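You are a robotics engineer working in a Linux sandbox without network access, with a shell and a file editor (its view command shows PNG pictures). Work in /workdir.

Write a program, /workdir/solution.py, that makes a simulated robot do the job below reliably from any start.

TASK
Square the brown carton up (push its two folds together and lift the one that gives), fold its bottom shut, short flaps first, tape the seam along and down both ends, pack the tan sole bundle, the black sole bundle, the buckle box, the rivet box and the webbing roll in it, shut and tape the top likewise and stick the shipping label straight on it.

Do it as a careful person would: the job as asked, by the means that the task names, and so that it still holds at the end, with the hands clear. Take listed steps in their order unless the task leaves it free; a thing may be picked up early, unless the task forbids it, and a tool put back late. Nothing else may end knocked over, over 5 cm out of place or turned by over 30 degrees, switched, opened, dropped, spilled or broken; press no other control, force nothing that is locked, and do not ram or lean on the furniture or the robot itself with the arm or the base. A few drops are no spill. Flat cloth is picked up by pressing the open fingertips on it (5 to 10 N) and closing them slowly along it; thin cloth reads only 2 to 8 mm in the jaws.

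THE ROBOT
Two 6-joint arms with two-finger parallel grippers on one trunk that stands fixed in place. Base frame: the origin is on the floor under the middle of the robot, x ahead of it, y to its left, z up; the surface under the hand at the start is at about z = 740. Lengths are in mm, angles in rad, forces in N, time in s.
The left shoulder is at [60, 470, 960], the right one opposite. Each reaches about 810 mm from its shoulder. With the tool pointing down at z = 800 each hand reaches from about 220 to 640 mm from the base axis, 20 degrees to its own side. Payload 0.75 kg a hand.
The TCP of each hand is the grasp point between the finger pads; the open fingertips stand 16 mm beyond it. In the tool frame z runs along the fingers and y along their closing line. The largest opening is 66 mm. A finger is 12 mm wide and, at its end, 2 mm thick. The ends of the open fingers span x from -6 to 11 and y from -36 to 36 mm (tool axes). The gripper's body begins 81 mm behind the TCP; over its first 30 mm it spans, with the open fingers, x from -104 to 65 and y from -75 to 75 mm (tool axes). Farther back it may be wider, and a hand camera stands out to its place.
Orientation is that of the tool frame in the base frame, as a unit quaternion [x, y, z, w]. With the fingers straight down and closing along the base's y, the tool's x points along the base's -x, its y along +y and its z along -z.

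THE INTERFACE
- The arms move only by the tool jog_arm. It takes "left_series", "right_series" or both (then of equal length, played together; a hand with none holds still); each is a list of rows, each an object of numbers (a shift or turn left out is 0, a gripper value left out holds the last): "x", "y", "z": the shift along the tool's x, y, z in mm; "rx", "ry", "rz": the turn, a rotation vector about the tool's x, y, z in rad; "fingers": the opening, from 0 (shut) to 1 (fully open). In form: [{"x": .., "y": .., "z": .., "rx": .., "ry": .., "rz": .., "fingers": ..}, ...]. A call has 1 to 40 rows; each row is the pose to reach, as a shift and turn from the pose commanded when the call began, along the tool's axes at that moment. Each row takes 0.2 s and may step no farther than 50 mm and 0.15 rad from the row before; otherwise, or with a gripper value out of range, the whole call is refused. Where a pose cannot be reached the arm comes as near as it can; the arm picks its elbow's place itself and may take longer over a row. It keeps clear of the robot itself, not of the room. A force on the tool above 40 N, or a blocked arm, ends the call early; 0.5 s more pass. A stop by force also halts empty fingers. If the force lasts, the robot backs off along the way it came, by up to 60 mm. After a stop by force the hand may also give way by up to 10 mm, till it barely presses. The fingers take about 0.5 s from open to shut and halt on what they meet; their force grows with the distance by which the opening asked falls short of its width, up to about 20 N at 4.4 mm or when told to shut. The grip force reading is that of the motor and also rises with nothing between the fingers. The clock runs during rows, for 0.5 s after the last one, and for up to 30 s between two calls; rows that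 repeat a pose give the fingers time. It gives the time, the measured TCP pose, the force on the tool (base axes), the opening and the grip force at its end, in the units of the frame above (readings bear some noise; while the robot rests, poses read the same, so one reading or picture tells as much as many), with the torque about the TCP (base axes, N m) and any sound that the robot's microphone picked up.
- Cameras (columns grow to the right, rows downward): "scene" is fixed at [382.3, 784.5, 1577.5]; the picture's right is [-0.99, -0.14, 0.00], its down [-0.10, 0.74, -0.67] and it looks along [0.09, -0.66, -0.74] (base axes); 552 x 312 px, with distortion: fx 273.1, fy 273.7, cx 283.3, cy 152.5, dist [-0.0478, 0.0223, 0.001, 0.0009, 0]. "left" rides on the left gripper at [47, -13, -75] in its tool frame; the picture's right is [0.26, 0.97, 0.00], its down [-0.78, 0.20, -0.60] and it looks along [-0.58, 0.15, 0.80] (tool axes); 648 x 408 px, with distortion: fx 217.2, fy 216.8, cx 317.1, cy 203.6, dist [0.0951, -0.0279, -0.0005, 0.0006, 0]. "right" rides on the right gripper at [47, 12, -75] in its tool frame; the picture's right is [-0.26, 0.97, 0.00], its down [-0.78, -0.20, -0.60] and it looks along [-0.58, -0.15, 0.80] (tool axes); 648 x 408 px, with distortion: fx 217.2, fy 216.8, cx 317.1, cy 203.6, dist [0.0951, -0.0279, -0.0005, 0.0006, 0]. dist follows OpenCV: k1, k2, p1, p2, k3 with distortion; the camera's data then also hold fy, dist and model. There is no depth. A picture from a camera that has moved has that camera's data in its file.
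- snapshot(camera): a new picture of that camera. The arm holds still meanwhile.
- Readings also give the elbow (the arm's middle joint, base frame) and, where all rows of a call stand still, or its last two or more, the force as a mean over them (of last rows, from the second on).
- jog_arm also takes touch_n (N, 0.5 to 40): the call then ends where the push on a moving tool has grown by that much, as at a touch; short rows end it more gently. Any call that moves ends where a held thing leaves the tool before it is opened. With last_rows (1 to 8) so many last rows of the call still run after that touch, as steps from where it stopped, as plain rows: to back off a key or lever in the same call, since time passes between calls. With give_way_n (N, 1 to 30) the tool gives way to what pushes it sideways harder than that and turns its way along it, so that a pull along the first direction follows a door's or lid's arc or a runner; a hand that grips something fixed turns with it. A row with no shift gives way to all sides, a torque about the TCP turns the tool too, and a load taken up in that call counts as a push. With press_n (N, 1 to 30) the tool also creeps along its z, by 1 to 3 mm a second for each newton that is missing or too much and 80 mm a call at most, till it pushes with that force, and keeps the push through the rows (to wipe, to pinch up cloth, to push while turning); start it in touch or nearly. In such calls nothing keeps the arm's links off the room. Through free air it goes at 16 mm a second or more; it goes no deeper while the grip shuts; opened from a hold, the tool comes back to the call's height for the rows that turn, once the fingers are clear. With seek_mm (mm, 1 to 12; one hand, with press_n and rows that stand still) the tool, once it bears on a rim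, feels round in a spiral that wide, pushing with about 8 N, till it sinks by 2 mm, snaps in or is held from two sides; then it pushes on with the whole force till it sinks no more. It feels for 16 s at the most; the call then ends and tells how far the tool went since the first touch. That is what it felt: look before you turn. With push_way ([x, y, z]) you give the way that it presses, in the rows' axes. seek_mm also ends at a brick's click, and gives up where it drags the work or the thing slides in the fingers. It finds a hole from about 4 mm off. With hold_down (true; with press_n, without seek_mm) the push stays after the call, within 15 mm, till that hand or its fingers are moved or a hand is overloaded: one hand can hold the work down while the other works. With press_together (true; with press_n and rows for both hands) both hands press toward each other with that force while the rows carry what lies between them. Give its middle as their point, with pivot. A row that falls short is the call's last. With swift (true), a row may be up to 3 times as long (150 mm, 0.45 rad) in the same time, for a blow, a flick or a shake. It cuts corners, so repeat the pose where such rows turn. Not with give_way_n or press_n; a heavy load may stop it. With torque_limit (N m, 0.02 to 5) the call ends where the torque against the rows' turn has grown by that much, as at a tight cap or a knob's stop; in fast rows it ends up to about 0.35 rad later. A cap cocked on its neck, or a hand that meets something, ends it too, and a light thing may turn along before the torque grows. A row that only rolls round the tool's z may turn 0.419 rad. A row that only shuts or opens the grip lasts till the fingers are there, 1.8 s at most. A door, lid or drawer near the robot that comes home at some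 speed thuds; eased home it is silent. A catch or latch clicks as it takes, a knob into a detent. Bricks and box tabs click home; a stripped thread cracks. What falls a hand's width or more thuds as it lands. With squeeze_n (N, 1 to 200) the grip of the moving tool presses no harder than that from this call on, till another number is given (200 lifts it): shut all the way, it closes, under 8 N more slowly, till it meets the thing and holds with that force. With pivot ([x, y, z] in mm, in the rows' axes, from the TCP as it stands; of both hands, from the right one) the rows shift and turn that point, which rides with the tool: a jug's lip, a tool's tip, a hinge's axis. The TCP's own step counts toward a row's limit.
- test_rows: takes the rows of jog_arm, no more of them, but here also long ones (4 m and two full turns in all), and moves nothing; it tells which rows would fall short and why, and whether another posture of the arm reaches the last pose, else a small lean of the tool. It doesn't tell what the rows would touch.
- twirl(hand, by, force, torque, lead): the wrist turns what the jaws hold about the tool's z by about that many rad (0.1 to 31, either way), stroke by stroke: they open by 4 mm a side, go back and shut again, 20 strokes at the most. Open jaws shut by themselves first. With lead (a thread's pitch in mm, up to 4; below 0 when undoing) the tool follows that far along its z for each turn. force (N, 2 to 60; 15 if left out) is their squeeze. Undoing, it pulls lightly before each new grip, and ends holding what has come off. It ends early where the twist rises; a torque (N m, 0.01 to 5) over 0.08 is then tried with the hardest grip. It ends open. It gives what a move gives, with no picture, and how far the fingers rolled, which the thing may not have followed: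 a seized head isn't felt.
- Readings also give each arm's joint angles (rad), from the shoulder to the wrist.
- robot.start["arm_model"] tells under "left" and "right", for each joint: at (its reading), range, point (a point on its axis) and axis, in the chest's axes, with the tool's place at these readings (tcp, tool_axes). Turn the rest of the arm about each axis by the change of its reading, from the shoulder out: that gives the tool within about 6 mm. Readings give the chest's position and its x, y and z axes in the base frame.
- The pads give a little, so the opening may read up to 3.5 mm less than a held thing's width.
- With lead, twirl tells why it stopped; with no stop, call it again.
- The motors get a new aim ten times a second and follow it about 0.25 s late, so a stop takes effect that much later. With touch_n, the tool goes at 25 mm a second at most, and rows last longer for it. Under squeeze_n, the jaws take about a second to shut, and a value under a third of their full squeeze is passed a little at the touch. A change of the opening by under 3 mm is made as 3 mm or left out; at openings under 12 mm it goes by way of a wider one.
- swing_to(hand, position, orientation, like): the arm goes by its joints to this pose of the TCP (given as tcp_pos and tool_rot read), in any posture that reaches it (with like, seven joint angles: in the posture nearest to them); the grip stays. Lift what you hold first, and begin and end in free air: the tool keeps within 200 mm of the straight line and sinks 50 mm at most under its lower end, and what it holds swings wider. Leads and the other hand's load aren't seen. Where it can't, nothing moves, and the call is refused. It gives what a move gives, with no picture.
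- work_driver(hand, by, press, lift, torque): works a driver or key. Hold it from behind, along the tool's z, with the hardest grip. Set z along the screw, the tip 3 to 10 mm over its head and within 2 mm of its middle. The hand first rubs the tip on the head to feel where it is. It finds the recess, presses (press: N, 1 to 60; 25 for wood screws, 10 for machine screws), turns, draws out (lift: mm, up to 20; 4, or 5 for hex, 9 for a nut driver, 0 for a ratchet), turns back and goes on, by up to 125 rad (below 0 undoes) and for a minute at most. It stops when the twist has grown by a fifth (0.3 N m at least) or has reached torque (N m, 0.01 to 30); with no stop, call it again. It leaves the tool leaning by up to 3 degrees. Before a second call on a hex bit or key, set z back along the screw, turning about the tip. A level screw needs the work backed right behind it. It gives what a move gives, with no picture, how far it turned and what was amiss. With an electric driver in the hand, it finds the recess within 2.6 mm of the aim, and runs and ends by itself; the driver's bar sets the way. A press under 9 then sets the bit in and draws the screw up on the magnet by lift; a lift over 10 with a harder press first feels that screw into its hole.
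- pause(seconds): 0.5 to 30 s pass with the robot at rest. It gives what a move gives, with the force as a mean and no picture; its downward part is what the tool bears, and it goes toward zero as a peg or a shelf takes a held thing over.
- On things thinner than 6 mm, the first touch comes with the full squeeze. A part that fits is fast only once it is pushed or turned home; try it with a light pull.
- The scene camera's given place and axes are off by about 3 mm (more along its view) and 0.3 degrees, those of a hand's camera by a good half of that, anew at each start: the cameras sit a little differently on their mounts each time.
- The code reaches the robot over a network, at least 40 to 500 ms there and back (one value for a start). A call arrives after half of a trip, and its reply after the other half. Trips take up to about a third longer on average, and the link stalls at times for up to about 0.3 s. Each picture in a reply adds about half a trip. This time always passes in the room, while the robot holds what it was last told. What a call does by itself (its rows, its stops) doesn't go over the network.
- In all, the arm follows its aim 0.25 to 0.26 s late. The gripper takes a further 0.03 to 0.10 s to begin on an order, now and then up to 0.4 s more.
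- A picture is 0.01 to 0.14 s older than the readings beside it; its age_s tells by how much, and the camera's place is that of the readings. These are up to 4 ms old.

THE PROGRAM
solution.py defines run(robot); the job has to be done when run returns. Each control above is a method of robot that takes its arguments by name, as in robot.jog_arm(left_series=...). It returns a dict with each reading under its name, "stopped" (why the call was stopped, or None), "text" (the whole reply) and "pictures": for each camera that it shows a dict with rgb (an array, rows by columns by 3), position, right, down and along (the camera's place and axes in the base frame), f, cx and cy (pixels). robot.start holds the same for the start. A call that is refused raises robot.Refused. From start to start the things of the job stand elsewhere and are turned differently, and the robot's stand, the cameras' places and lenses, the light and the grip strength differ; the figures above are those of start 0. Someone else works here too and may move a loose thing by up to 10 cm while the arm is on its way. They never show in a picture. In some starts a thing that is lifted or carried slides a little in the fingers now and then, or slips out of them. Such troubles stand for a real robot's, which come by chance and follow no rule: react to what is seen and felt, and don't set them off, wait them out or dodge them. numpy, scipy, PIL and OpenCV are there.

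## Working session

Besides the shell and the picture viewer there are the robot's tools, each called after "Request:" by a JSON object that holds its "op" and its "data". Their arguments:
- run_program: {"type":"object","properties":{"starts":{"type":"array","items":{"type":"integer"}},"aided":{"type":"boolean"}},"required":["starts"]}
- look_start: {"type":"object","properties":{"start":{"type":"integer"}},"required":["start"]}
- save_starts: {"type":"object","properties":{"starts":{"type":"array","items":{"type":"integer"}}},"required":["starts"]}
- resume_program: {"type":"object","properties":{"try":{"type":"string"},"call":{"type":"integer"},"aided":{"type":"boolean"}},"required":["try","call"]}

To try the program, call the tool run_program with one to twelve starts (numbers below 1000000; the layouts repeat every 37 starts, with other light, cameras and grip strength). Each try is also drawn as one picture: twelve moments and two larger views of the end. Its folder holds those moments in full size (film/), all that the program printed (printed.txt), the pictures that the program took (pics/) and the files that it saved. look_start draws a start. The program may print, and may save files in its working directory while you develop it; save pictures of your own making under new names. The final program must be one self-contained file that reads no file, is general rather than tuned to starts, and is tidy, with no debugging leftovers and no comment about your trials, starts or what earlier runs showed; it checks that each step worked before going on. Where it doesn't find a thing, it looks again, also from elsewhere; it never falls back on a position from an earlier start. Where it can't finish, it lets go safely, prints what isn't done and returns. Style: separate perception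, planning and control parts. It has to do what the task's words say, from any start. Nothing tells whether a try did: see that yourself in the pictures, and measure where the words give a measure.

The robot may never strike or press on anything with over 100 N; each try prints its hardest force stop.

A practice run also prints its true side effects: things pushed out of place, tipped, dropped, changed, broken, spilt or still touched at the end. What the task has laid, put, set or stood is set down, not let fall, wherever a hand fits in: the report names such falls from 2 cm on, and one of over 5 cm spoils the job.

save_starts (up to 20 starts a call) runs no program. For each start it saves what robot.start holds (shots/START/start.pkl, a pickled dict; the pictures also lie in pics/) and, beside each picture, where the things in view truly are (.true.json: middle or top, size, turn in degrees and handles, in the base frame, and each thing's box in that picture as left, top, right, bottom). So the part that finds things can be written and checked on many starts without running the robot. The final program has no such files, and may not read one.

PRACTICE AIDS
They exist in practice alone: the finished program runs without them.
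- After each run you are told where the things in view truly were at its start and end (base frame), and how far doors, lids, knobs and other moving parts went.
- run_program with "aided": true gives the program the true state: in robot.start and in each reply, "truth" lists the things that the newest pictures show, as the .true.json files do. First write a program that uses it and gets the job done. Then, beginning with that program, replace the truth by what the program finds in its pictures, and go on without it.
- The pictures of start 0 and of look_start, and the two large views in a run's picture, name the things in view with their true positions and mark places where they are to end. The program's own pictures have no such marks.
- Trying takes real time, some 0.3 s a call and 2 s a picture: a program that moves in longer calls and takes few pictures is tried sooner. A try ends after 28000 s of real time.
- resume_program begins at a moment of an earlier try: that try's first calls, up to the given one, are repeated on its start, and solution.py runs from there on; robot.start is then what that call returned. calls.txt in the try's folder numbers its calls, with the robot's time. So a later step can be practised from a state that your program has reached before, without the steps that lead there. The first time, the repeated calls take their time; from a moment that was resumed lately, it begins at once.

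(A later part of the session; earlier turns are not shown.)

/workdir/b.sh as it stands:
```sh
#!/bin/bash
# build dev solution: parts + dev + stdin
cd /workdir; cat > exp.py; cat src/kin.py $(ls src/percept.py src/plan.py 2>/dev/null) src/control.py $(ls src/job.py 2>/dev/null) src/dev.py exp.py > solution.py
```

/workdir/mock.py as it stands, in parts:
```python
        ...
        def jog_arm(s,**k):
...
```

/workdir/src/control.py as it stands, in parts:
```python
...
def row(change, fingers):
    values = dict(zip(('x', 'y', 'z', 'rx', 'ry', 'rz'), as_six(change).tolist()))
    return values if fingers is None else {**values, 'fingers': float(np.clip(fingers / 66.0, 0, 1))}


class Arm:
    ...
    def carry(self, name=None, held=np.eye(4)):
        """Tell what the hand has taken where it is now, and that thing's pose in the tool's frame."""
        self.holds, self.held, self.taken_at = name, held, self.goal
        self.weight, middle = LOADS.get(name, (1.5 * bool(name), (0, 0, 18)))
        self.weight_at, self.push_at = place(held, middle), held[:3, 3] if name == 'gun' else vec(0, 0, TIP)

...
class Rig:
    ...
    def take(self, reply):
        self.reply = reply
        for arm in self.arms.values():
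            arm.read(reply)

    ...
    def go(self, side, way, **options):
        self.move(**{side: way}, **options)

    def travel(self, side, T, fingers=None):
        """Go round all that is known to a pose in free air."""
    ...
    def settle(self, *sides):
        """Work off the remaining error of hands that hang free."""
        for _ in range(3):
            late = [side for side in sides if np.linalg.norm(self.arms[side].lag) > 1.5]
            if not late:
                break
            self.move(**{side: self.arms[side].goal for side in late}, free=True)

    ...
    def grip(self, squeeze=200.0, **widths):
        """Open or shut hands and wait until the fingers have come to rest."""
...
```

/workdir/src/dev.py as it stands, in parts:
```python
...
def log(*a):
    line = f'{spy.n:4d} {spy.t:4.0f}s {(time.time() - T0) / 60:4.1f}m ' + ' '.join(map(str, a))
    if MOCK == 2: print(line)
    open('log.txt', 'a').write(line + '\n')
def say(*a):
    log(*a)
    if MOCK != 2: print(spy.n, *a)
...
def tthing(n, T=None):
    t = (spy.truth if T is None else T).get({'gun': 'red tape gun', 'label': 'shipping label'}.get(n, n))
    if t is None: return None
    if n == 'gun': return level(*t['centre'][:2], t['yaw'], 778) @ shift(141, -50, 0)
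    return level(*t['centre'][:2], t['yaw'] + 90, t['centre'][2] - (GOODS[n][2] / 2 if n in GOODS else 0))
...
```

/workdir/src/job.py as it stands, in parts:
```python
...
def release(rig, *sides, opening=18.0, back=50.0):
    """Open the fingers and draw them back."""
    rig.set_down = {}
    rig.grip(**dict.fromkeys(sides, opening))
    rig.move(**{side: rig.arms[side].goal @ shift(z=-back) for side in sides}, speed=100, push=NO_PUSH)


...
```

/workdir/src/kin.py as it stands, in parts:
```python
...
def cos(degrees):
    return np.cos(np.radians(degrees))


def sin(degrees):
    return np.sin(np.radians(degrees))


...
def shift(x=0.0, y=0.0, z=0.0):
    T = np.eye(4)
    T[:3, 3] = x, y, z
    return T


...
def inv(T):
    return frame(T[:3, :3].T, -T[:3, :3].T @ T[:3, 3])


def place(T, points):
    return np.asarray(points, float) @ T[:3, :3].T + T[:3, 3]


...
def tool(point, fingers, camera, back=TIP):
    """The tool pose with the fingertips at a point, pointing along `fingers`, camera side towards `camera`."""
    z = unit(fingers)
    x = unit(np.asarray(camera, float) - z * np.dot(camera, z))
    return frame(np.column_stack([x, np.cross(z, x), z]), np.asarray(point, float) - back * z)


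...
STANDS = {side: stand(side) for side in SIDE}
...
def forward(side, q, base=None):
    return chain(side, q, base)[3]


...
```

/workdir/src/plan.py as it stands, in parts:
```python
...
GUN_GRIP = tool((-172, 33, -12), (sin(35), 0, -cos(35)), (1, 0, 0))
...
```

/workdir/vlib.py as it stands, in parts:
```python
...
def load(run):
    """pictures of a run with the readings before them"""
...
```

```bash
cd /workdir && cat lg2.sh; W=170 ./lg2.sh 077_start0 255 480 'share\|grip \|refine'
```

```text
#!/bin/bash
# lg2.sh RUN from to [grep -v pattern]
awk -v a=$2 -v b=$3 '$1>=a && $1<=b' runs/$1/log.txt | sed 's/  */ /g' | cut -d' ' -f2,5- | grep -v "${4:-zzzz}" | cut -c1-${W:-210}
263 INHAND gun [-6. 1. 7.] tilt 15 w 21.9
263 done L 380,-10 h54.2 sh88 f51 l89 b51 r89
271 TROUBLE the left hand has no room at [ 272. -160. 1059.] ['tape_seam', 'run', 'up', 'travel', 'route']
271 > recover
275 > put_back left
279 INHAND gun [-1. 1. 2.] tilt 2 w 21.9
283 done L 381,-11 h55.0 sh88 f52 l89 b52 r89
283 done L 381,-11 h55.0 sh88 f52 l89 b52 r89
289 SEEN L 378,-10 h55.8 sh88 f49 l90 b90 r90 (0.77) TRUE L 381,-11 h54.9 sh88 f52 l89 b52 r89
289 > fold_long_flaps L 380,-18 h45.0 sh88 f60 l60 b60 r60
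289 longs left [55, 55] None
314 held L 385,-15 h45.1 sh89 f53 l97 b76 r89 tilt4 up6 l tip[464 10 935] lag[ 5 4 -2] F[ 1 -2 5] w2 r tip[301 -39 960] lag[ 0 4 24] F[-7 -5 28] w7
320 done L 386,-14 h45.4 sh90 f42 l87 b52 r87
327 SEEN L 384,-16 h45.2 sh90 f40 l85 b51 r85 (0.75) TRUE L 386,-14 h45.4 sh90 f42 l87 b52 r87
327 > bend (92,) (35, -35)
338 held L 387,-16 h45.5 sh90 f90 l90 b90 r90 l tip[396 24 923] lag[2 4 1] F[-3 9 9] w0 r tip[379 -57 925] lag[ 3 -3 3] F[ 3 -3 13] w0
339 done L 385,-14 h46.0 sh90 f53 l87 b53 r87
346 SEEN L 383,-14 h46.3 sh90 f51 l85 b51 r85 (0.73) TRUE L 385,-14 h46.0 sh90 f53 l87 b53 r87
346 > pick_up left gun
356 INHAND gun [-3. 0. 8.] tilt 16 w 21.9
356 done L 384,-14 h46.0 sh90 f53 l87 b53 r87
370 roller [-126. -2. -41.] lean -0 lag[-1. -2. 2.] F[-7. -8. -4.] w21.8 TRUE [-126. -10. -41.] lean -0 L 385,-16 h46.1 sh90 f90 l90 b90 r90
371 roller [-107. -5. -40.] lean -2 lag[18. -5. 3.] F[-9. -6. -4.] w23.3 TRUE [-128. -13. -44.] lean 5 L 385,-16 h46.1 sh90 f90 l90 b90 r90
372 roller [-107. -6. -15.] lean -2 lag[19. -6. 5.] F[-6. -0. -8.] w23.3 TRUE [-126. -14. -18.] lean 5 L 385,-16 h46.1 sh90 f90 l90 b90 r90
373 roller [-102. -10. 10.] lean -2 lag[ 24. -10. 8.] F[-1. 3. -6.] w22.8 TRUE [-118. -16. 6.] lean 3 L 385,-16 h46.1 sh90 f90 l90 b90 r90
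374 roller [-100. -3. 18.] lean 3 lag[12. -3. 0.] F[-5. -8. -2.] w21.8 TRUE [-102. -12. 18.] lean 3 L 385,-15 h46.1 sh90 f90 l90 b90 r90
375 roller [-96. -1. 20.] lean 5 lag[-0. -1. 1.] F[-5. -8. -2.] w21.8 TRUE [-96. -10. 18.] lean 5 L 385,-15 h46.1 sh90 f90 l90 b90 r90
376 roller [-97. 2. 14.] lean 5 lag[-1. 2. -1.] F[-4. -5. 2.] w21.8 TRUE [-96. -8. 13.] lean 5 L 385,-15 h46.1 sh90 f90 l90 b90 r90
377 roller [-75. 5. 14.] lean 5 lag[-5. 5. -1.] F[-4. -5. 3.] w21.8 TRUE [-77. -5. 13.] lean 6 L 385,-15 h46.1 sh90 f90 l90 b90 r90
384 roller [92. 2. 12.] lean 34 lag[ 2. 2. -3.] F[-1. 5. 0.] w21.9 TRUE [85. -5. 14.] lean 35 L 384,-14 h45.9 sh90 f53 l90 b90 r90
385 roller [110. 3. 9.] lean 58 lag[ 2. 3. -6.] F[-4. 4. -1.] w21.9 TRUE [103. -5. 14.] lean 60 L 384,-14 h46.0 sh90 f53 l90 b90 r90
386 roller [125. 4. 2.] lean 72 lag[ 5. 4. -9.] F[-2. 3. -2.] w21.8 TRUE [123. -6. 3.] lean 71 L 383,-14 h45.9 sh90 f53 l90 b90 r90
387 roller [133. 0. -7.] lean 76 lag[-0. 0. 5.] F[-1. 1. -2.] w21.8 TRUE [131. -8. -7.] lean 76 L 383,-14 h45.9 sh90 f53 l90 b90 r90
388 roller [126. -1. -11.] lean 76 lag[ 1. -1. 1.] F[ 5. -5. -6.] w21.8 TRUE [123. -9. -9.] lean 77 L 383,-14 h45.9 sh90 f53 l90 b90 r90
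389 roller [122. 1. -14.] lean 76 lag[-4. 1. -2.] F[11. -6. -6.] w22.1 TRUE [122. -10. -20.] lean 74 L 383,-14 h46.0 sh90 f53 l90 b90 r90
390 roller [120. 2. -34.] lean 76 lag[-5. 2. 2.] F[ 7. -0. -1.] w22.3 TRUE [124. -10. -43.] lean 72 L 383,-14 h46.0 sh90 f53 l90 b90 r90
391 roller [112. -2. -32.] lean 51 lag[-13. -2. 4.] F[ 4. -6. -6.] w23.1 TRUE [125. -12. -44.] lean 44 L 383,-14 h46.0 sh90 f53 l90 b90 r90
392 roller [113. -1. -32.] lean 43 lag[-13. -1. 5.] F[ 5. -5. -4.] w23.1 TRUE [128. -12. -41.] lean 37 L 383,-14 h46.0 sh90 f53 l90 b90 r90
393 roller [115. -2. -32.] lean 37 lag[-14. -2. 5.] F[ 6. -6. -4.] w23.1 TRUE [131. -12. -40.] lean 31 L 383,-14 h46.0 sh90 f53 l90 b90 r90
394 roller [116. -0. -32.] lean 31 lag[-15. -0. 5.] F[ 5. -8. -5.] w23.3 TRUE [133. -11. -39.] lean 25 L 383,-14 h45.9 sh90 f53 l90 b90 r90
395 roller [117. -1. -32.] lean 25 lag[-17. -1. 5.] F[ 4. -7. -4.] w23.3 TRUE [136. -12. -37.] lean 19 L 383,-14 h45.9 sh90 f53 l90 b90 r90
396 roller [155. -1. -29.] lean 24 lag[-0. -1. 8.] F[-2. 6. -4.] w23.0 TRUE [168. -6. -33.] lean 19 L 383,-14 h45.9 sh90 f53 l90 b90 r90
398 > put_back left
402 INHAND gun [5. 0. 4.] tilt 2 w 21.9
406 done L 381,-12 h45.7 sh90 f53 l88 b53 r88
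412 SEEN L 380,-12 h46.3 sh90 f51 l90 b54 r90 (0.74) TRUE L 381,-12 h45.7 sh90 f53 l88 b53 r88
412 > pick_up left gun
422 INHAND gun [-7. -1. 6.] tilt 15 w 21.9
422 done L 381,-12 h45.7 sh90 f53 l88 b53 r88
430 INHAND gun [-11. 0. 9.] tilt 86 w 21.8
436 roller [-127. -1. -42.] lean 0 lag[-2. -1. 1.] F[-6. -8. -3.] w21.8 TRUE [-127. -13. -38.] lean 0 L 383,-15 h46.0 sh90 f90 l90 b90 r90
437 roller [-109. -4. -41.] lean -1 lag[17. -4. 2.] F[-8. -5. -4.] w23.1 TRUE [-128. -16. -42.] lean 5 L 383,-15 h46.0 sh90 f90 l90 b90 r90
438 roller [-109. -5. -15.] lean -1 lag[17. -5. 5.] F[-5. -1. -8.] w23.1 TRUE [-128. -17. -15.] lean 5 L 383,-15 h46.0 sh90 f90 l90 b90 r90
439 roller [-101. -10. 7.] lean -2 lag[ 24. -10. 5.] F[-1. 2. -6.] w22.8 TRUE [-117. -20. 5.] lean 3 L 383,-15 h46.0 sh90 f90 l90 b90 r90
440 roller [-102. -3. 20.] lean 3 lag[10. -3. 2.] F[-6. -7. -2.] w21.8 TRUE [-103. -14. 20.] lean 3 L 383,-15 h46.0 sh90 f90 l90 b90 r90
441 roller [-97. -1. 21.] lean 5 lag[-1. -1. 2.] F[-5. -7. -2.] w21.8 TRUE [-96. -11. 21.] lean 5 L 383,-15 h46.0 sh90 f90 l90 b90 r90
442 roller [-96. 4. 12.] lean 5 lag[-0. 4. -3.] F[-4. -6. 2.] w21.8 TRUE [-96. -10. 13.] lean 5 L 383,-15 h46.0 sh90 f90 l90 b90 r90
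443 roller [-76. 5. 12.] lean 6 lag[-6. 5. -3.] F[-4. -5. 3.] w21.8 TRUE [-75. -8. 13.] lean 6 L 383,-15 h46.0 sh90 f90 l90 b90 r90
450 roller [93. 3. 12.] lean 33 lag[ 3. 3. -3.] F[-2. 2. -1.] w21.8 TRUE [90. -7. 13.] lean 34 L 380,-12 h45.8 sh90 f53 l90 b90 r90
451 roller [112. 4. 10.] lean 58 lag[ 4. 4. -5.] F[-3. 4. -0.] w21.9 TRUE [108. -8. 15.] lean 60 L 380,-12 h45.9 sh90 f53 l90 b90 r90
452 roller [123. 4. 2.] lean 72 lag[ 3. 4. -9.] F[-4. 5. -3.] w21.8 TRUE [123. -7. 4.] lean 71 L 380,-12 h45.9 sh90 f53 l90 b90 r90
453 roller [135. -1. -5.] lean 76 lag[ 2. -1. 7.] F[ 1. -1. -2.] w21.8 TRUE [135. -10. -4.] lean 76 L 380,-11 h45.8 sh90 f53 l90 b90 r90
454 roller [128. -2. -8.] lean 76 lag[ 2. -2. 4.] F[ 4. -4. -5.] w21.8 TRUE [127. -11. -8.] lean 76 L 380,-11 h45.9 sh90 f53 l90 b90 r90
455 roller [116. 1. -11.] lean 76 lag[-10. 1. 1.] F[ 7. -1. -5.] w22.6 TRUE [122. -17. -21.] lean 72 L 379,-11 h45.9 sh90 f53 l90 b90 r90
456 roller [115. 2. -32.] lean 76 lag[-10. 2. 4.] F[ 5. 1. -2.] w22.8 TRUE [123. -16. -43.] lean 71 L 379,-11 h46.0 sh90 f53 l90 b90 r90
457 roller [111. -1. -30.] lean 51 lag[-14. -1. 6.] F[ 4. -6. -5.] w22.8 TRUE [127. -18. -40.] lean 45 L 379,-11 h45.9 sh90 f53 l90 b90 r90
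458 roller [114. -1. -30.] lean 43 lag[-13. -1. 7.] F[ 5. -5. -5.] w22.8 TRUE [129. -17. -37.] lean 38 L 379,-11 h45.9 sh90 f53 l90 b90 r90
459 roller [115. -2. -30.] lean 37 lag[-14. -2. 7.] F[ 5. -5. -4.] w22.8 TRUE [131. -18. -35.] lean 32 L 379,-11 h45.9 sh90 f53 l90 b90 r90
460 roller [117. -1. -30.] lean 31 lag[-14. -1. 7.] F[ 5. -8. -5.] w23.0 TRUE [133. -17. -34.] lean 26 L 378,-11 h45.9 sh90 f53 l90 b90 r90
461 roller [118. -3. -30.] lean 26 lag[-15. -3. 7.] F[ 5. -7. -4.] w23.0 TRUE [134. -18. -33.] lean 21 L 378,-11 h45.9 sh90 f53 l90 b90 r90
462 INHAND gun [-6. 1. 10.] tilt 104 w 22.4
462 roller [157. -3. -29.] lean 24 lag[ 1. -3. 8.] F[-2. 5. -6.] w22.4 TRUE [164. -13. -31.] lean 22 L 378,-11 h45.9 sh90 f53 l90 b90 r90
464 > put_back left
468 INHAND gun [2. 0. 6.] tilt 2 w 21.9
472 done L 378,-10 h45.9 sh90 f53 l87 b53 r87
478 SEEN L 376,-9 h46.4 sh90 f52 l90 b52 r90 (0.75) TRUE L 377,-10 h45.9 sh90 f53 l87 b53 r87
478 TROUBLE the tape does not hold the seam ['tape_seam']
478 > recover
```

```bash
cd /workdir && for r in 077_start14 077_start18 077_start6; do echo $r; grep "INHAND gun\|roller\|!!" runs/$r/log.txt | sed 's/  */ /g' | cut -d' ' -f2,5- | cut -c1-130 | sed 's/lag.*TRUE/TRUE/; s/ L .*//; s/ U .*//' | head -34; done
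```

```text
077_start14
262 INHAND gun [-2. -1. -1.] tilt 1 w 21.8
278 roller [-125. -2. -42.] lean 0 TRUE [-126. -2. -39.] lean -1
279 !! heard: rip
279 roller [-114. -3. -41.] lean -1 TRUE [-126. -3. -40.] lean 2
280 !! heard: rip
280 roller [-111. -7. -15.] lean -2 TRUE [-124. -4. -16.] lean 2
281 roller [-106. -10. 11.] lean -2 TRUE [-116. -6. 12.] lean 0
282 roller [-101. -5. 20.] lean 3 TRUE [-105. -4. 21.] lean 3
283 roller [-95. -2. 21.] lean 5 TRUE [-100. -1. 22.] lean 5
284 !! heard: rip
284 roller [-95. 0. 14.] lean 5 TRUE [-99. 1. 15.] lean 5
285 !! heard: rip
285 roller [-75. 3. 14.] lean 6 TRUE [-80. 2. 16.] lean 6
292 !! heard: rip, rip, rip, rip
292 roller [91. 3. 12.] lean 34 TRUE [88. -1. 15.] lean 34
293 !! heard: rip
293 roller [109. 3. 11.] lean 59 TRUE [104. -1. 15.] lean 59
294 roller [124. 3. 2.] lean 72 TRUE [122. -1. 6.] lean 72
295 roller [134. -0. -7.] lean 76 TRUE [132. -3. -4.] lean 76
296 roller [128. -0. -12.] lean 76 TRUE [126. -4. -10.] lean 76
297 !! heard: rip
297 roller [126. 1. -16.] lean 76 TRUE [127. -3. -18.] lean 74
298 !! heard: rip
298 roller [124. 1. -37.] lean 76 TRUE [126. -4. -40.] lean 73
299 roller [118. -1. -33.] lean 50 TRUE [126. -4. -37.] lean 46
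300 !! heard: snap
300 roller [119. -1. -33.] lean 42 TRUE [129. -4. -36.] lean 38
301 roller [155. -1. -32.] lean 42 TRUE [163. -3. -34.] lean 38
671 INHAND gun [-3. -0. -2.] tilt 1 w 21.8
706 INHAND gun [-3. -1. -2.] tilt 1 w 21.8
744 INHAND gun [-1. -0. -1.] tilt 0 w 21.8
778 INHAND gun [-4. -1. -1.] tilt 1 w 21.8
794 roller [-127. -0. -43.] lean 1 TRUE [-130. -3. -40.] lean 1
795 !! heard: rip
077_start18
272 INHAND gun [-7. -3. -2.] tilt 2 w 21.6
282 INHAND gun [-3. 1. -2.] tilt 75 w 21.6
288 roller [-126. -1. -42.] lean 0 TRUE [-126. -3. -37.] lean -0
289 roller [-106. -6. -40.] lean -1 TRUE [-126. -8. -39.] lean 5
290 roller [-105. -9. -14.] lean -1 TRUE [-127. -8. -12.] lean 6
291 !! the right forearm leant on something, up to 7 N / heard: rip
291 roller [-100. -8. 12.] lean -1 TRUE [-114. -7. 13.] lean 3
292 !! the right forearm leant on something, up to 6 N
292 roller [-100. -5. 21.] lean 3 TRUE [-97. -3. 25.] lean 2
293 roller [-95. -1. 20.] lean 5 TRUE [-94. 1. 24.] lean 4
294 roller [-95. 2. 13.] lean 5 TRUE [-95. 3. 15.] lean 5
295 !! heard: rip
295 roller [-77. 4. 12.] lean 6 TRUE [-73. 5. 15.] lean 5
302 !! heard: rip, rip, rip, rip, rip
302 roller [94. 2. 13.] lean 34 TRUE [97. 8. 14.] lean 33
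303 roller [122. 1. 4.] lean 57 TRUE [123. 9. 6.] lean 57
304 roller [124. 2. 3.] lean 72 TRUE [126. 9. 4.] lean 71
305 roller [137. -2. -5.] lean 76 TRUE [139. 8. -5.] lean 75
306 roller [127. -3. -7.] lean 77 TRUE [129. 6. -8.] lean 75
307 !! heard: rip
307 roller [120. 1. -11.] lean 76 TRUE [126. 1. -15.] lean 74
308 !! heard: rip
308 roller [119. 1. -32.] lean 76 TRUE [127. 0. -37.] lean 73
309 !! heard: rip
309 roller [115. -1. -30.] lean 51 TRUE [126. 1. -34.] lean 47
310 !! heard: snap
310 roller [115. -2. -29.] lean 43 TRUE [127. 1. -32.] lean 39
311 roller [158. -2. -28.] lean 42 TRUE [172. 2. -31.] lean 37
314 INHAND gun [-5. -3. 2.] tilt 5 w 21.8
337 INHAND gun [-4. -3. -2.] tilt 1 w 21.6
347 INHAND gun [ 0. 1. -1.] tilt 72 w 21.6
353 roller [-126. -2. -44.] lean 0 TRUE [-125. -5. -40.] lean -1
354 !! heard: rip
354 roller [-108. -7. -41.] lean -1 TRUE [-125. -10. -41.] lean 4
077_start6
```

```bash
cd /workdir && for r in 073_start1 073_start7; do echo $r; grep "roller\|!!" runs/$r/log.txt | sed 's/  */ /g' | cut -d' ' -f2,5- | cut -c1-130 | sed 's/lag.*TRUE/TRUE/; s/ L .*//; s/ U .*//' | head -14; done; grep -n "  cal \|refine gun" runs/077_start*/log.txt | sed 's/  */ /g' | cut -c1-150 | grep -v "cal flat"
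```

```text
073_start1
235 roller [-127. -1. -43.] lean -0 TRUE [-127. -0. -42.] lean -1
236 !! heard: rip
236 roller [-110. -6. -41.] lean -1 TRUE [-125. -5. -44.] lean 3
237 !! heard: rip
237 roller [-106. -8. -15.] lean -1 TRUE [-125. -6. -19.] lean 5
238 !! heard: rip
238 roller [-95. -13. 17.] lean -2 TRUE [-94. -9. 15.] lean -3
239 roller [-102. -4. 16.] lean 3 TRUE [-100. -2. 15.] lean 2
240 !! heard: rip
240 roller [-101. -1. 17.] lean 5 TRUE [-102. 2. 16.] lean 4
241 !! heard: rip
241 roller [-78. 4. 17.] lean 6 TRUE [-76. 7. 15.] lean 5
248 !! heard: rip, rip, rip, rip
248 roller [90. 1. 15.] lean 35 TRUE [88. 8. 14.] lean 34
073_start7
282 roller [-128. 0. -42.] lean 0 TRUE [-128. 2. -44.] lean -0
283 !! heard: rip
283 roller [-115. -2. -42.] lean -1 TRUE [-125. -1. -44.] lean 2
284 !! heard: rip
284 roller [-112. -5. -18.] lean -1 TRUE [-125. -3. -21.] lean 3
285 !! heard: rip
285 roller [-110. -9. 8.] lean -1 TRUE [-122. -6. 4.] lean 2
286 roller [-103. -5. 19.] lean 3 TRUE [-106. -2. 15.] lean 4
287 !! heard: rip
287 roller [-104. -1. 18.] lean 6 TRUE [-106. 1. 16.] lean 6
288 !! heard: rip
288 roller [-78. 3. 17.] lean 6 TRUE [-81. 6. 15.] lean 6
295 !! heard: rip, rip, rip, rip
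295 roller [89. 3. 15.] lean 35 TRUE [85. 6. 15.] lean 35
runs/077_start0/log.txt:3: 28 50s 0.9m refine gun [0, 2, 0, 2] from [0, 3, 0, 2]
runs/077_start0/log.txt:10: 32 57s 1.1m cal gun[-1, 2, 0, 1] label[-2, 0, 0, 0] buckl[-1, 2, 0, 0] rivet[-1, 2, 0, 0] webbi[-1, 2, 0, 0] tan s[-1, 3, 
runs/077_start0/log.txt:82: 256 485s 8.1m refine gun [-2, 1, 0, 0] from [-1, 2, 0, 1]
runs/077_start0/log.txt:83: 258 488s 8.1m refine gun [-2, 1, 0, -1] from [-2, 1, 0, 0]
runs/077_start0/log.txt:119: 349 643s 11.1m refine gun [-3, -1, 0, 0] from [-3, -1, 0, -1]
runs/077_start0/log.txt:120: 351 645s 11.1m refine gun [-3, 0, 0, 0] from [-3, -1, 0, 0]
runs/077_start0/log.txt:153: 415 792s 14.7m refine gun [-3, 0, 0, 0] from [-8, 1, 0, 0]
runs/077_start0/log.txt:154: 417 794s 14.7m refine gun [-2, 0, 0, -1] from [-3, 0, 0, 0]
runs/077_start0/log.txt:195: 491 952s 17.6m refine gun [-4, -1, 0, 0] from [-7, 1, 0, -1]
runs/077_start0/log.txt:196: 493 954s 17.6m refine gun [-3, 0, 0, -1] from [-4, -1, 0, 0]
runs/077_start0/log.txt:231: 557 1101s 20.2m refine gun [-3, 0, 0, 0] from [-6, 2, 0, 0]
runs/077_start0/log.txt:232: 559 1103s 20.2m refine gun [-3, 0, 0, 0] from [-3, 0, 0, 0]
runs/077_start0/log.txt:273: 636 1264s 23.2m refine gun [-3, 0, 0, -1] from [-7, 0, 0, -1]
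runs/077_start0/log.txt:274: 638 1267s 23.2m refine gun [-3, 0, 0, -1] from [-3, 0, 0, -1]
runs/077_start0/log.txt:311: 705 1414s 25.7m refine gun [-3, -1, 0, 0] from [-11, -1, 0, 0]
runs/077_start0/log.txt:312: 707 1416s 25.8m refine gun [-3, -1, 0, 0] from [-3, -1, 0, 0]
runs/077_start14/log.txt:3: 28 42s 0.8m refine gun [3, 2, 0, 1] from [1, 3, 0, -1]
runs/077_start14/log.txt:10: 32 49s 1.0m cal gun[1, -1, 0, 0] label[1, -1, 0, 0] rivet[-2, -2, 0, -1] webbi[-1, -1, 0, 0] tan s[0, -2, 0, 0] black[-1,
runs/077_start14/log.txt:80: 254 432s 7.4m refine gun [0, 0, 0, 0] from [1, -1, 0, 0]
runs/077_start14/log.txt:81: 256 433s 7.4m refine gun [1, 0, 0, -1] from [0, 0, 0, 0]
runs/077_start14/log.txt:274: 664 1136s 20.9m refine gun [1, 1, 0, 0] from [0, 0, 0, 0]
runs/077_start14/log.txt:275: 666 1138s 20.9m refine gun [1, 0, 0, -1] from [1, 1, 0, 0]
runs/077_start14/log.txt:290: 699 1196s 21.9m refine gun [6, -1, 0, 0] from [3, -2, 0, 0]
runs/077_start14/log.txt:291: 701 1198s 21.9m refine gun [3, 0, 0, 0] from [6, -1, 0, 0]
runs/077_start14/log.txt:306: 736 1258s 22.9m refine gun [1, 1, 0, 0] from [2, -2, 0, -1]
runs/077_start14/log.txt:307: 738 1260s 22.9m refine gun [1, 0, 0, -1] from [1, 1, 0, 0]
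runs/077_start14/log.txt:322: 771 1318s 23.9m refine gun [1, 1, 0, 0] from [-2, -2, 0, -1]
runs/077_start14/log.txt:323: 773 1319s 23.9m refine gun [1, -1, 0, -1] from [1, 1, 0, 0]
runs/077_start18/log.txt:3: 28 50s 0.9m refine gun [5, -5, 0, -2] from [4, -2, 0, -3]
runs/077_start18/log.txt:10: 32 55s 1.2m cal gun[4, -6, 0, -1] label[1, -4, 0, 0] buckl[-1, -3, 0, 0] rivet[-1, -2, 0, 0] webbi[-1, -2, 0, 0] tan s[1,
runs/077_start18/log.txt:82: 264 476s 7.8m refine gun [6, -4, 0, 0] from [4, -6, 0, -1]
runs/077_start18/log.txt:83: 266 478s 7.9m refine gun [4, -4, 0, 0] from [6, -4, 0, 0]
runs/077_start18/log.txt:124: 330 614s 10.6m refine gun [3, -4, 0, 0] from [2, -3, 0, 1]
runs/077_start18/log.txt:125: 332 616s 10.6m refine gun [2, -4, 0, 0] from [3, -4, 0, 0]
runs/077_start6/log.txt:3: 28 44s 0.8m refine gun [3, -2, 0, 1] from [1, 0, 0, -1]
runs/077_start6/log.txt:10: 32 51s 1.1m cal gun[2, -2, 0, 1] label[1, -5, 0, 0] rivet[-1, -2, 0, 0] webbi[-1, -2, 0, 0] tan s[-1, -2, 0, 0] black[-1, 
runs/077_start6/log.txt:116: 326 538s 9.1m refine gun none from [16, -77, 0, 16]
runs/077_start6/log.txt:118: 328 545s 9.2m refine gun [5, -5, 0, 0] from [5, -6, 0, -1]
```

```bash
cd /workdir && cat vlib.py && cat > t4.py <<'E'
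from vlib import *
import sys
run,a,b=sys.argv[1],int(sys.argv[2]),int(sys.argv[3])
for e in pickle.load(open(f'/workdir/runs/{run}/log.pkl','rb')):
    if a<=e['n']<=b and e['state']:
        r=e['reply']; t={x['name']:x for x in r.get('truth',[])}.get('red tape gun')
        if not t or 'left_joint angles' not in r: continue
        STANDS.update(e['state']['stands']); A=e['state']['arms']['left']
        U=inv(forward('left',np.delete(r['left_joint angles'],2)+A['offset'])@inv(GUN_GRIP))
        c,h=place(U,t['centre']),place(U,t['handles'][0]); d=c-h
        print(e['n'],f"{r['t']:.1f}",c.round(),h.round(),f"pitch {np.degrees(np.arctan2(d[2],d[0])):.1f} yaw {np.degrees(np.arctan2(d[1],d[0]))-11:.1f}",'tilt',t['tilt'],'w',r['left_grip_width'],'f',r['left_gripper_force'])
E
python3 t4.py 077_start0 352 372; python3 t4.py 077_start14 258 276
```

```text
import pickle,numpy as np,cv2,sys,glob,types
for f in ('kin','percept','plan','control','job','dev'): exec(compile(open(f'/workdir/src/{f}.py').read(),f'/workdir/src/{f}.py','exec'))
spy=types.SimpleNamespace(now={},truth={},shear=2.0,n=0,t=0)
def load(run):
    """pictures of a run with the readings before them"""
    lg=pickle.load(open(f'/workdir/runs/{run}/log.pkl','rb')); out=[]; last=None; truth={}
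    for e in lg:
        r=e['reply']; now={t['name']:t for t in r.get('truth',[])}; truth=dict(truth,**now)
        if 'left_joint angles' in r: last=r
        for c,p in r['cams'].items():
            out.append(dict(n=e['n'],cam=c,meta=p,file=f'/workdir/runs/{run}/p{e["n"]:03d}_{c}.png',reading=last,truth=truth,now=now,state=e.get('state'),tag=e.get('tag')))
    return out
def rig_of(s):
    r=Rig(types.SimpleNamespace(start=s['reading']))
    if s['state']: restore(r,s['state'])
    r.take(s['reading']); spy.now,spy.truth=s['now'],s['truth']; return r
def pic(s): return dict(s['meta'],rgb=cv2.imread(s['file'])[:,:,::-1])
def view_of(s,things=False):
    r=rig_of(s); v=r.eyes.view(s['cam'],pic(s))
    if things: v.hide(r.bench.things(*r.bench.packed)+[place(a.pose,b) for a in r.arms.values() for b in a.load])
    return v
def draw(v,parts,scale=1,wire=False):
    im=np.clip(v.rgb,0,255).astype(np.uint8)[:,:,::-1].copy(); im[v.hidden>0]=im[v.hidden>0]//2+np.uint8([40,0,0])
    im=cv2.resize(im,None,fx=scale,fy=scale,interpolation=cv2.INTER_CUBIC)
    for c,solids in parts:
        if wire:
            pairs=edges_of(solids); share=np.tile(np.linspace(0,1,25),len(pairs)); pairs=np.repeat(pairs,25,0)
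        else: pairs,share,normal=v.outline(solids)
        if not len(pairs): continue
        px,ok=v.project(along_edges(np.concatenate(solids),pairs,share))
        for u in px[ok]: cv2.circle(im,tuple(np.round((u+.5)*scale-.5).astype(int).tolist()),0 if wire else 1,(255,0,255),-1)
    return im
def tile(ims,cols,path):
    H=max(i.shape[0] for i in ims);W=max(i.shape[1] for i in ims); M=np.zeros(((len(ims)+cols-1)//cols*H,cols*W,3),np.uint8)
    for k,i in enumerate(ims): M[k//cols*H:k//cols*H+i.shape[0],k%cols*W:k%cols*W+i.shape[1]]=i
    cv2.imwrite(path,M)
def grey(a): return cv2.cvtColor(np.clip(128+127*a,0,255).astype(np.uint8),cv2.COLOR_GRAY2BGR)
def face(v,F,x0,x1,y0,y1,px=3,step=20):
    """picture rectified on the xy plane of frame F (x right, y up)"""
    Y,X=np.meshgrid(np.arange(y1,y0,-1/px),np.arange(x0,x1,1/px),indexing='ij')
    p,ok=v.project(place(F,np.dstack([X,Y,0*X]).reshape(-1,3))); p=np.where(ok[:,None],p,-50).reshape(*X.shape,2)
    im=np.clip(v.sample(v.rgb,p),0,255).astype(np.uint8)[:,:,::-1].copy()
    for y in range(int(np.ceil(y0/step)*step),int(y1),step):
        r=int((y1-y)*px); cv2.putText(im,str(y),(0,r+4),0,.35,(0,255,255),1)
        for x in range(int(np.ceil(x0/step)*step),int(x1),step): cv2.circle(im,(int((x-x0)*px),r),1,(0,255,255),-1)
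    for x in range(int(np.ceil(x0/step)*step),int(x1),step): cv2.putText(im,str(x),(int((x-x0)*px)-10,10),0,.35,(0,255,255),1)
    return im
352 646.8 [-138.   51.  -30.] [-231.   33.  -30.] pitch -0.2 yaw -0.4 tilt 0 w 45.7 f 0.0
353 648.2 [-137.   49.    1.] [-231.   32.    1.] pitch 0.4 yaw -0.3 tilt 0 w 45.7 f 0.0
354 649.8 [-139.   50.    1.] [-232.   33.    0.] pitch 0.3 yaw -1.1 tilt 0 w 21.8 f 20.4
355 651.0 [-139.   50.    1.] [-232.   33.    0.] pitch 0.3 yaw -1.0 tilt 0 w 21.8 f 19.6
356 652.9 [-139.   50.   -8.] [-228.   32.   17.] pitch -15.5 yaw 0.2 tilt 16 w 21.9 f 19.4
357 657.6 [-138.   49.   -9.] [-227.   32.   19.] pitch -17.5 yaw -0.3 tilt 17 w 21.8 f 19.5
358 658.6 [-138.   49.   -8.] [-228.   32.   19.] pitch -17.0 yaw -0.3 tilt 17 w 21.8 f 20.3
361 662.0 [-139.   49.   -9.] [-228.   31.   19.] pitch -17.7 yaw 0.4 tilt 17 w 21.8 f 20.0
362 663.4 [-138.   50.  -10.] [-227.   32.   19.] pitch -17.8 yaw 0.4 tilt 17 w 21.8 f 19.7
363 665.4 [-138.   50.  -10.] [-227.   32.   20.] pitch -18.4 yaw 0.4 tilt 18 w 21.8 f 20.0
364 674.8 [-141.   50.  -10.] [-229.   32.   21.] pitch -19.4 yaw 0.5 tilt 84 w 21.8 f 19.2
365 678.0 [-142.   50.  -11.] [-230.   32.   20.] pitch -18.8 yaw 0.7 tilt 108 w 21.8 f 20.0
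366 679.2 [-141.   51.  -11.] [-230.   33.   19.] pitch -18.9 yaw 0.7 tilt 109 w 21.8 f 20.2
367 680.2 [-142.   50.  -11.] [-230.   32.   20.] pitch -19.3 yaw 0.5 tilt 109 w 21.8 f 19.9
368 681.2 [-142.   50.  -11.] [-230.   32.   19.] pitch -19.2 yaw 0.3 tilt 109 w 21.8 f 19.8
370 683.4 [-141.   50.  -11.] [-231.   33.   20.] pitch -19.1 yaw -0.1 tilt 109 w 21.8 f 19.8
371 685.2 [-143.   53.  -11.] [-229.   25.   18.] pitch -19.1 yaw 7.2 tilt 109 w 23.3 f 20.3
372 686.8 [-144.   53.  -11.] [-229.   26.   19.] pitch -19.2 yaw 6.8 tilt 110 w 23.3 f 20.0
258 435.6 [-142.   50.  -30.] [-235.   32.  -30.] pitch 0.2 yaw -0.2 tilt 0 w 45.8 f 0.0
259 436.9 [-143.   49.   -1.] [-237.   32.   -1.] pitch -0.0 yaw -0.5 tilt 0 w 45.8 f 0.1
260 438.1 [-144.   50.    0.] [-237.   33.    0.] pitch -0.2 yaw -0.4 tilt 0 w 21.8 f 32.8
261 439.1 [-144.   50.    0.] [-237.   33.    0.] pitch -0.2 yaw -0.4 tilt 0 w 21.8 f 32.8
262 440.8 [-143.   51.   -0.] [-238.   34.    0.] pitch -0.4 yaw -0.9 tilt 1 w 21.8 f 32.6
263 445.5 [-144.   51.   -1.] [-239.   33.   -1.] pitch -0.1 yaw -0.5 tilt 0 w 21.8 f 32.9
264 446.4 [-144.   51.   -1.] [-239.   33.    0.] pitch -0.7 yaw -0.5 tilt 0 w 21.8 f 32.9
265 447.2 [-144.   51.   -1.] [-238.   33.    0.] pitch -0.7 yaw -0.4 tilt 0 w 21.8 f 33.1
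268 449.9 [-145.   50.   -0.] [-238.   33.    0.] pitch -0.2 yaw -0.4 tilt 0 w 21.8 f 33.3
269 451.1 [-145.   50.   -1.] [-238.   33.   -0.] pitch -0.2 yaw -0.4 tilt 0 w 21.8 f 33.2
270 453.0 [-144.   50.   -1.] [-238.   33.    1.] pitch -0.9 yaw -0.5 tilt 0 w 21.8 f 32.8
271 462.2 [-141.   52.    1.] [-235.   34.    3.] pitch -1.3 yaw -0.2 tilt 67 w 21.8 f 32.6
272 465.2 [-144.   52.   -2.] [-237.   35.    1.] pitch -1.5 yaw -0.4 tilt 91 w 21.8 f 33.1
273 466.3 [-143.   53.   -1.] [-236.   36.    1.] pitch -1.4 yaw -0.9 tilt 91 w 21.8 f 33.2
274 467.1 [-143.   53.   -1.] [-237.   35.    1.] pitch -1.2 yaw -0.4 tilt 91 w 21.8 f 33.3
275 467.9 [-143.   53.   -1.] [-237.   36.    1.] pitch -1.2 yaw -0.7 tilt 91 w 21.8 f 32.9
276 468.8 [-143.   52.   -1.] [-237.   36.    1.] pitch -1.3 yaw -0.8 tilt 91 w 21.8 f 33.1
```

```bash
cd /workdir
python3 - <<'E'
import pickle,glob
for r in sorted(glob.glob('/workdir/runs/07[3-7]_*')):
    try: lg=pickle.load(open(r+'/log.pkl','rb'))
    except: continue
    print(r[-12:], [round(max(e['reply'].get(h+'_gripper_force',0) for e in lg if 15<e['reply'].get(h+'_grip_width',0)<60 or 1),1) for h in ('left','right')], [round(max([e['reply'].get('left_gripper_force',0) for e in lg if a<e['reply'].get('left_grip_width',0)<b],default=0),1) for a,b in ((1.5,4),(21,23))])
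E
ls runs/077_start0/mark_2*
./b.sh <<'E'
AID=False
RESUME=('077_start0','346')
def main():
    global GUN_GRIP
    L=g.arms['left']
    def pitch():
        t=spy.now.get('red tape gun')
        if not t: return '-'
        return f"{np.degrees(np.arctan2(t['centre'][2]-t['handles'][0][2],93)):.0f}"
    for x,z,tilt in ((-172,-12,35),(-172,-20,35),(-169,-8,50),(-169,-15,50),(-173,-17,20),(-174,-22,20),(-175,-18,0),(-168,-9,65),(-172,-4,35)):
        GUN_GRIP=tool((x,33,z),(sin(tilt),0,-cos(tilt)),(1,0,0))
        try:
            g.bench.places['gun']=tthing('gun'); T=g.bench.places['gun']@GUN_GRIP
            g.travel('left',shift(z=50)@T,40); g.settle('left'); g.go('left',shift(z=30)@T,free=True); g.settle('left'); g.go('left',T,speed=50,free=True)
            g.grip(left=0); L.carry('gun',inv(GUN_GRIP)); del g.bench.places['gun']; g.go('left',shift(z=35)@T,speed=40)
            out=[pitch()]
            for sq in (200,18,16,14,12,10):
                g.take(spy.jog_arm(left_series=[row(np.eye(4),0)]*5,squeeze_n=sq)); out.append(f"{g.reply['left_gripper_force']:.0f}N:{pitch()}")
                if spy.now.get('red tape gun',{}).get('tilt',0)>7: break
            say(x,z,tilt,*out)
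            g.go('left',shift(z=-1)@T,speed=30); L.carry(); g.grip(left=40); g.go('left',shift(z=50)@T)
        except Trouble as e: say(x,z,tilt,e); L.carry(); release(g,'left',opening=40)
E
```

```text
s/073_start1 [28.8, 28.5] [28.7, 28.8]
s/073_start3 [33.7, 33.7] [33.6, 33.7]
s/073_start7 [33.8, 33.6] [33.5, 33.8]
s/074_start0 [0.1, 0.2] [0, 0]
/074_start14 [0.2, 0.2] [0, 0]
/074_start18 [0.1, 0.1] [0, 0]
/074_start22 [0.1, 0.2] [0, 0]
/074_start28 [0.1, 0.2] [0, 0]
s/074_start6 [0.2, 0.2] [0, 0]
/075_start14 [33.2, 0.9] [33.2, 0]
/076_start14 [33.4, 3.1] [33.4, 0]
s/077_start0 [20.9, 20.6] [20.5, 20.9]
/077_start14 [33.9, 33.7] [33.9, 33.6]
/077_start18 [27.8, 27.8] [27.8, 27.7]
s/077_start6 [26.6, 26.6] [26.6, 0.2]
runs/077_start0/mark_234.pkl
runs/077_start0/mark_253.pkl
runs/077_start0/mark_271.pkl
runs/077_start0/mark_275.pkl
runs/077_start0/mark_289.pkl
```

Request:
{"op": "resume_program", "data": {"try": "077_start0", "call": 346, "aided": true}}

```text
start 0: the program ran to its end; ended at 823 s after 118 calls; force stops 1, the hardest at 58 N; side effects: none; picture: runs/078_start0/film.png
truly, at the start (base frame, mm): tan sole bundle middle [565.0, -374.0, 768.0], turned 83.0 degrees; brown carton inside top [362.0, 150.0, 823.0], turned -94.0 degrees; black sole bundle middle [580.0, -285.0, 768.0], turned 83.0 degrees; buckle box middle [411.0, -356.0, 767.0], turned 76.0 degrees; rivet box middle [424.0, -279.0, 765.0], turned 76.0 degrees; webbing roll middle [453.0, -200.0, 761.0], turned 80.0 degrees; shipping label middle [532.0, 503.0, 824.0], turned -92.0 degrees; brown carton left wall middle [408.0, 177.0, 748.0], turned to 2.0 degrees (shut 90.0, open 0.0); brown carton left bottom flap middle [321.0, 183.0, 748.0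], turned to 0.0 degrees (shut 90.0, open 0.0); brown carton front bottom flap middle [315.0, 153.0, 742.0], turned to 0.0 degrees (shut 90.0, open 0.0); brown carton left top flap middle [496.0, 171.0, 748.0], turned to 0.0 degrees (shut 90.0, open 0.0); brown carton front top flap middle [497.0, 141.0, 742.0], turned to 0.0 degrees (shut 90.0, open 0.0); red tape gun middle [455.0, 356.0, 778.0], turned -2.0 degrees; brown carton back bottom flap middle [304.0, -6.0, 751.0], turned to 0.0 degrees (shut 90.0, open 0.0); brown carton back wall middle [395.0, -12.0, 751.0], turned to 178.0 degrees (shut 90.0, open 0.0); brown carton back top flap middle [486.0, -19.0, 751.0], turned to 0.0 degrees (shut 90.0, open 0.0)
truly, at the end (base frame, mm): brown carton middle [326.0, 43.0, 871.0], turned -134.0 degrees; tan sole bundle middle [566.0, -374.0, 768.0], turned 83.0 degrees; black sole bundle middle [581.0, -285.0, 768.0], turned 83.0 degrees; buckle box middle [412.0, -356.0, 767.0], turned 76.0 degrees; rivet box middle [425.0, -279.0, 765.0], turned 76.0 degrees; webbing roll middle [453.0, -200.0, 761.0], turned 80.0 degrees; shipping label middle [533.0, 503.0, 824.0], turned -92.0 degrees; red tape gun middle [465.0, 354.0, 778.0], turned 0.0 degrees; tape and label board middle [465.0, 431.0, 744.0], turned -92.0 degrees; label feeder middle [559.0, 502.0, 786.0], turned -92.0 degrees; brown carton right bottom flap middle [335.0, -66.0, 920.0], turned to 87.4 degrees (shut 90.0, open 0.0); brown carton right wall middle [307.0, -95.0, 871.0], turned to 90.0 degrees (shut 90.0, open 0.0); brown carton back bottom flap middle [420.0, -49.0, 946.0], turned to 52.8 degrees (shut 90.0, open 0.0); brown carton back wall middle [443.0, -71.0, 871.0], turned to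 90.0 degrees (shut 90.0, open 0.0); brown carton left wall middle [462.0, 66.0, 871.0], turned to 90.0 degrees (shut 90.0, open 0.0); brown carton left top flap middle [462.0, 66.0, 784.0], turned to -0.0 degrees (shut 90.0, open 0.0)
truly, parts that move: brown carton left wall turns from 90 (shut) to 0 (open) degrees: 2 at the start, 2 to 135 on the way, 90 at the end; brown carton left bottom flap turns from 90 (shut) to 0 (open) degrees: 0 at the start, 0 to 134.8 on the way, 87.4 at the end; brown carton front bottom flap turns from 90 (shut) to 0 (open) degrees: 0 at the start, -2.6 to 90.3 on the way, 53 at the end; brown carton left top flap turns from 90 (shut) to 0 (open) degrees: 0 at the start, 0 to 0 on the way, -0 at the end; brown carton front top flap turns from 90 (shut) to 0 (open) degrees: 0 at the start, -1.7 to 1.9 on the way, 1 at the end; brown carton back bottom flap turns from 90 (shut) to 0 (open) degrees: 0 at the start, -4.7 to 90.3 on the way, 52.8 at the end; brown carton back wall turns from 90 (shut) to 0 (open) degrees: 178 at the start, 45 to 178 on the way, 90 at the end; brown carton back top flap turns from 90 (shut) to 0 (open) degrees: 0 at the start, -23.9 to 3.5 on the way, -6.5 at the end
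357 -172 -12 35 -11 20N:-12
367 -172 -20 35 -10 20N:-11
385 -169 -8 50 -6 20N:-6 20N:-6 20N:-6 12N:-6 12N:-6 10N:-6
402 -169 -15 50 -2 19N:-2 20N:-3 20N:-3 12N:-3 12N:-3 10N:-2
414 -173 -17 20 -12 20N:-12
425 -174 -22 20 -10 20N:-11
438 -175 -18 0 -12 20N:-12
448 -168 -9 65 a move was stopped: stopped in row 3 (left hand): the force on the tool passed its limit at 58 N (the readings are from after the stop); the commanded pose is now the measured one
461 -172 -4 35 -11 20N:-12
```

```bash
cd /workdir
W=190 ./lg2.sh 077_start14 540 690 'share\|refine\|roller'; grep TROUBLE runs/077_start14/log.txt runs/077_start6/log.txt | sed 's/  */ /g'| cut -c1-200
```

```text
540 grip r tip[230 -11 894] lag[0 1 1] F[-1 -4 1] w2
544 held U 317,47 h88.3 sh91 f-5 l135 b-5 r78 l tip[278 121 805] lag[-1 7 -7] F[-1 -3 2] w0 r tip[230 -10 894] lag[1 2 2] F[ 0 -2 1] w2
546 grip r tip[229 -11 893] lag[0 2 1] F[-1 -3 0] w18
547 done U 316,47 h88.5 sh91 f-5 l77 b-5 r78
553 SEEN U 316,47 h88.3 sh90 f-5 l73 b-4 r73 (0.79) TRUE U 316,47 h88.5 sh91 f-5 l77 b-5 r78
553 > fold_long_flaps U 385,62 h45.0 sh90 f60 l60 b60 r60
553 longs left [55, 35] (24.0, 7, -1)
560 grip l tip[405 119 890] lag[ 1 -2 1] F[-4 2 2] w2
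576 grip r tip[229 -25 889] lag[1 1 1] F[-2 -6 2] w2
583 held U 389,69 h46.7 sh91 f56 l89 b74 r89 tilt7 up10 l tip[473 94 859] lag[7 5 0] F[ 5 -2 4] w3 r tip[314 37 885] lag[10 1 27] F[ -8 -15 29] w3
585 grip l tip[482 92 868] lag[ 9 11 -7] F[0 1 0] w22
588 grip r tip[295 48 882] lag[1 2 3] F[ 1 1 -2] w22
589 done U 388,60 h47.7 sh91 f26 l87 b42 r86
596 SEEN U 388,59 h47.5 sh90 f25 l85 b40 r85 (0.84) TRUE U 388,59 h47.9 sh91 f24 l87 b40 r86
596 TROUBLE a long flap has sprung back ['fold_shut', 'take_to_taping']
596 > recover
598 grip r tip[ 320 -173 931] lag[ 1 -1 1] F[ 4 2 -2] w66
600 grip l tip[421 292 946] lag[-1 0 0] F[ 5 0 -1] w66
601 done U 388,59 h47.9 sh91 f24 l87 b40 r86
606 SEEN U 388,59 h48.1 sh90 f25 l85 b40 r85 (0.80) TRUE U 388,59 h47.9 sh91 f24 l87 b40 r86
606 > fold_long_flaps U 385,62 h45.0 sh90 f60 l60 b60 r60
606 longs left [55, 35] None
614 grip l tip[478 79 878] lag[ 0 -1 0] F[-5 2 1] w2
623 grip r tip[292 45 886] lag[1 1 2] F[-2 -3 3] w2
630 held U 389,69 h46.1 sh91 f56 l89 b74 r89 tilt6 up9 l tip[473 93 859] lag[7 4 0] F[ 4 -2 5] w2 r tip[312 38 884] lag[ 8 2 25] F[ -9 -14 30] w3
632 grip l tip[483 92 868] lag[ 9 10 -7] F[0 1 0] w22
635 grip r tip[295 49 884] lag[2 3 5] F[ 1 2 -1] w22
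636 done U 389,61 h47.4 sh91 f26 l87 b43 r86
643 SEEN U 388,60 h47.0 sh90 f25 l85 b40 r85 (0.85) TRUE U 388,60 h47.6 sh91 f25 l87 b40 r86
643 == 8 taping the top
643 > bend (92,) (35, -35)
653 held U 388,60 h47.6 sh91 f90 l90 b90 r90 l tip[399 98 844] lag[3 1 0] F[0 3 7] w0 r tip[390 24 852] lag[ 5 -3 3] F[ 0 -5 13] w0
654 done U 388,61 h47.6 sh91 f50 l88 b50 r88
661 SEEN U 388,60 h47.3 sh90 f48 l85 b51 r85 (0.78) TRUE U 388,61 h47.6 sh91 f50 l88 b50 r88
661 > pick_up left gun
670 grip l tip[446 394 766] lag[3 0 0] F[-4 1 3] w22
671 INHAND gun [-3. -0. -2.] tilt 1 w 21.8
671 done U 388,61 h47.6 sh91 f50 l88 b50 r88
678 TROUBLE the left arm cannot reach [434. 394. 859.] ['tape_seam', 'run', 'up', 'travel', 'follow', 'play', 'postures']
678 > recover
681 grip r tip[420 98 901] lag[-3 2 -7] F[ 0 1 -3] w66
682 > put_back left
689 grip l tip[444 393 767] lag[1 0 1] F[-2 1 -2] w46
690 done U 388,59 h47.7 sh91 f52 l88 b52 r88
690 done U 388,59 h47.7 sh91 f52 l88 b52 r88
runs/077_start14/log.txt: 596 1035s 19.0m TROUBLE a long flap has sprung back ['fold_shut', 'take_to_taping']
runs/077_start14/log.txt: 678 1156s 21.2m TROUBLE the left arm cannot reach [434. 394. 859.] ['tape_seam', 'run', 'up', 'travel', 'follow', 'play', 'postures']
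runs/077_start14/log.txt: 715 1217s 22.3m TROUBLE the left arm cannot reach [434. 396. 859.] ['tape_seam', 'run', 'up', 'travel', 'follow', 'play', 'postures']
runs/077_start14/log.txt: 751 1279s 23.3m TROUBLE the left arm cannot reach [433. 398. 859.] ['tape_seam', 'run', 'up', 'travel', 'follow', 'play', 'postures']
runs/077_start6/log.txt: 64 99s 1.9m TROUBLE the hands have no room to shift the carton ['square_up', 'shift_flat', 'choose_both']
runs/077_start6/log.txt: 328 545s 9.2m TROUBLE the left arm cannot reach [365. 376. 884.] ['tape_seam', 'pick_up', 'home_in', 'travel', 'posture']
runs/077_start6/log.txt: 338 556s 9.3m TROUBLE the left arm cannot reach [365. 376. 884.] ['tape_seam', 'pick_up', 'home_in', 'travel', 'posture']
runs/077_start6/log.txt: 348 565s 9.5m TROUBLE the left arm cannot reach [365. 376. 884.] ['tape_seam', 'pick_up', 'home_in', 'travel', 'posture']
runs/077_start6/log.txt: 358 575s 9.6m TROUBLE the left arm cannot reach [365. 376. 884.] ['tape_seam', 'pick_up', 'home_in', 'travel', 'posture']
```

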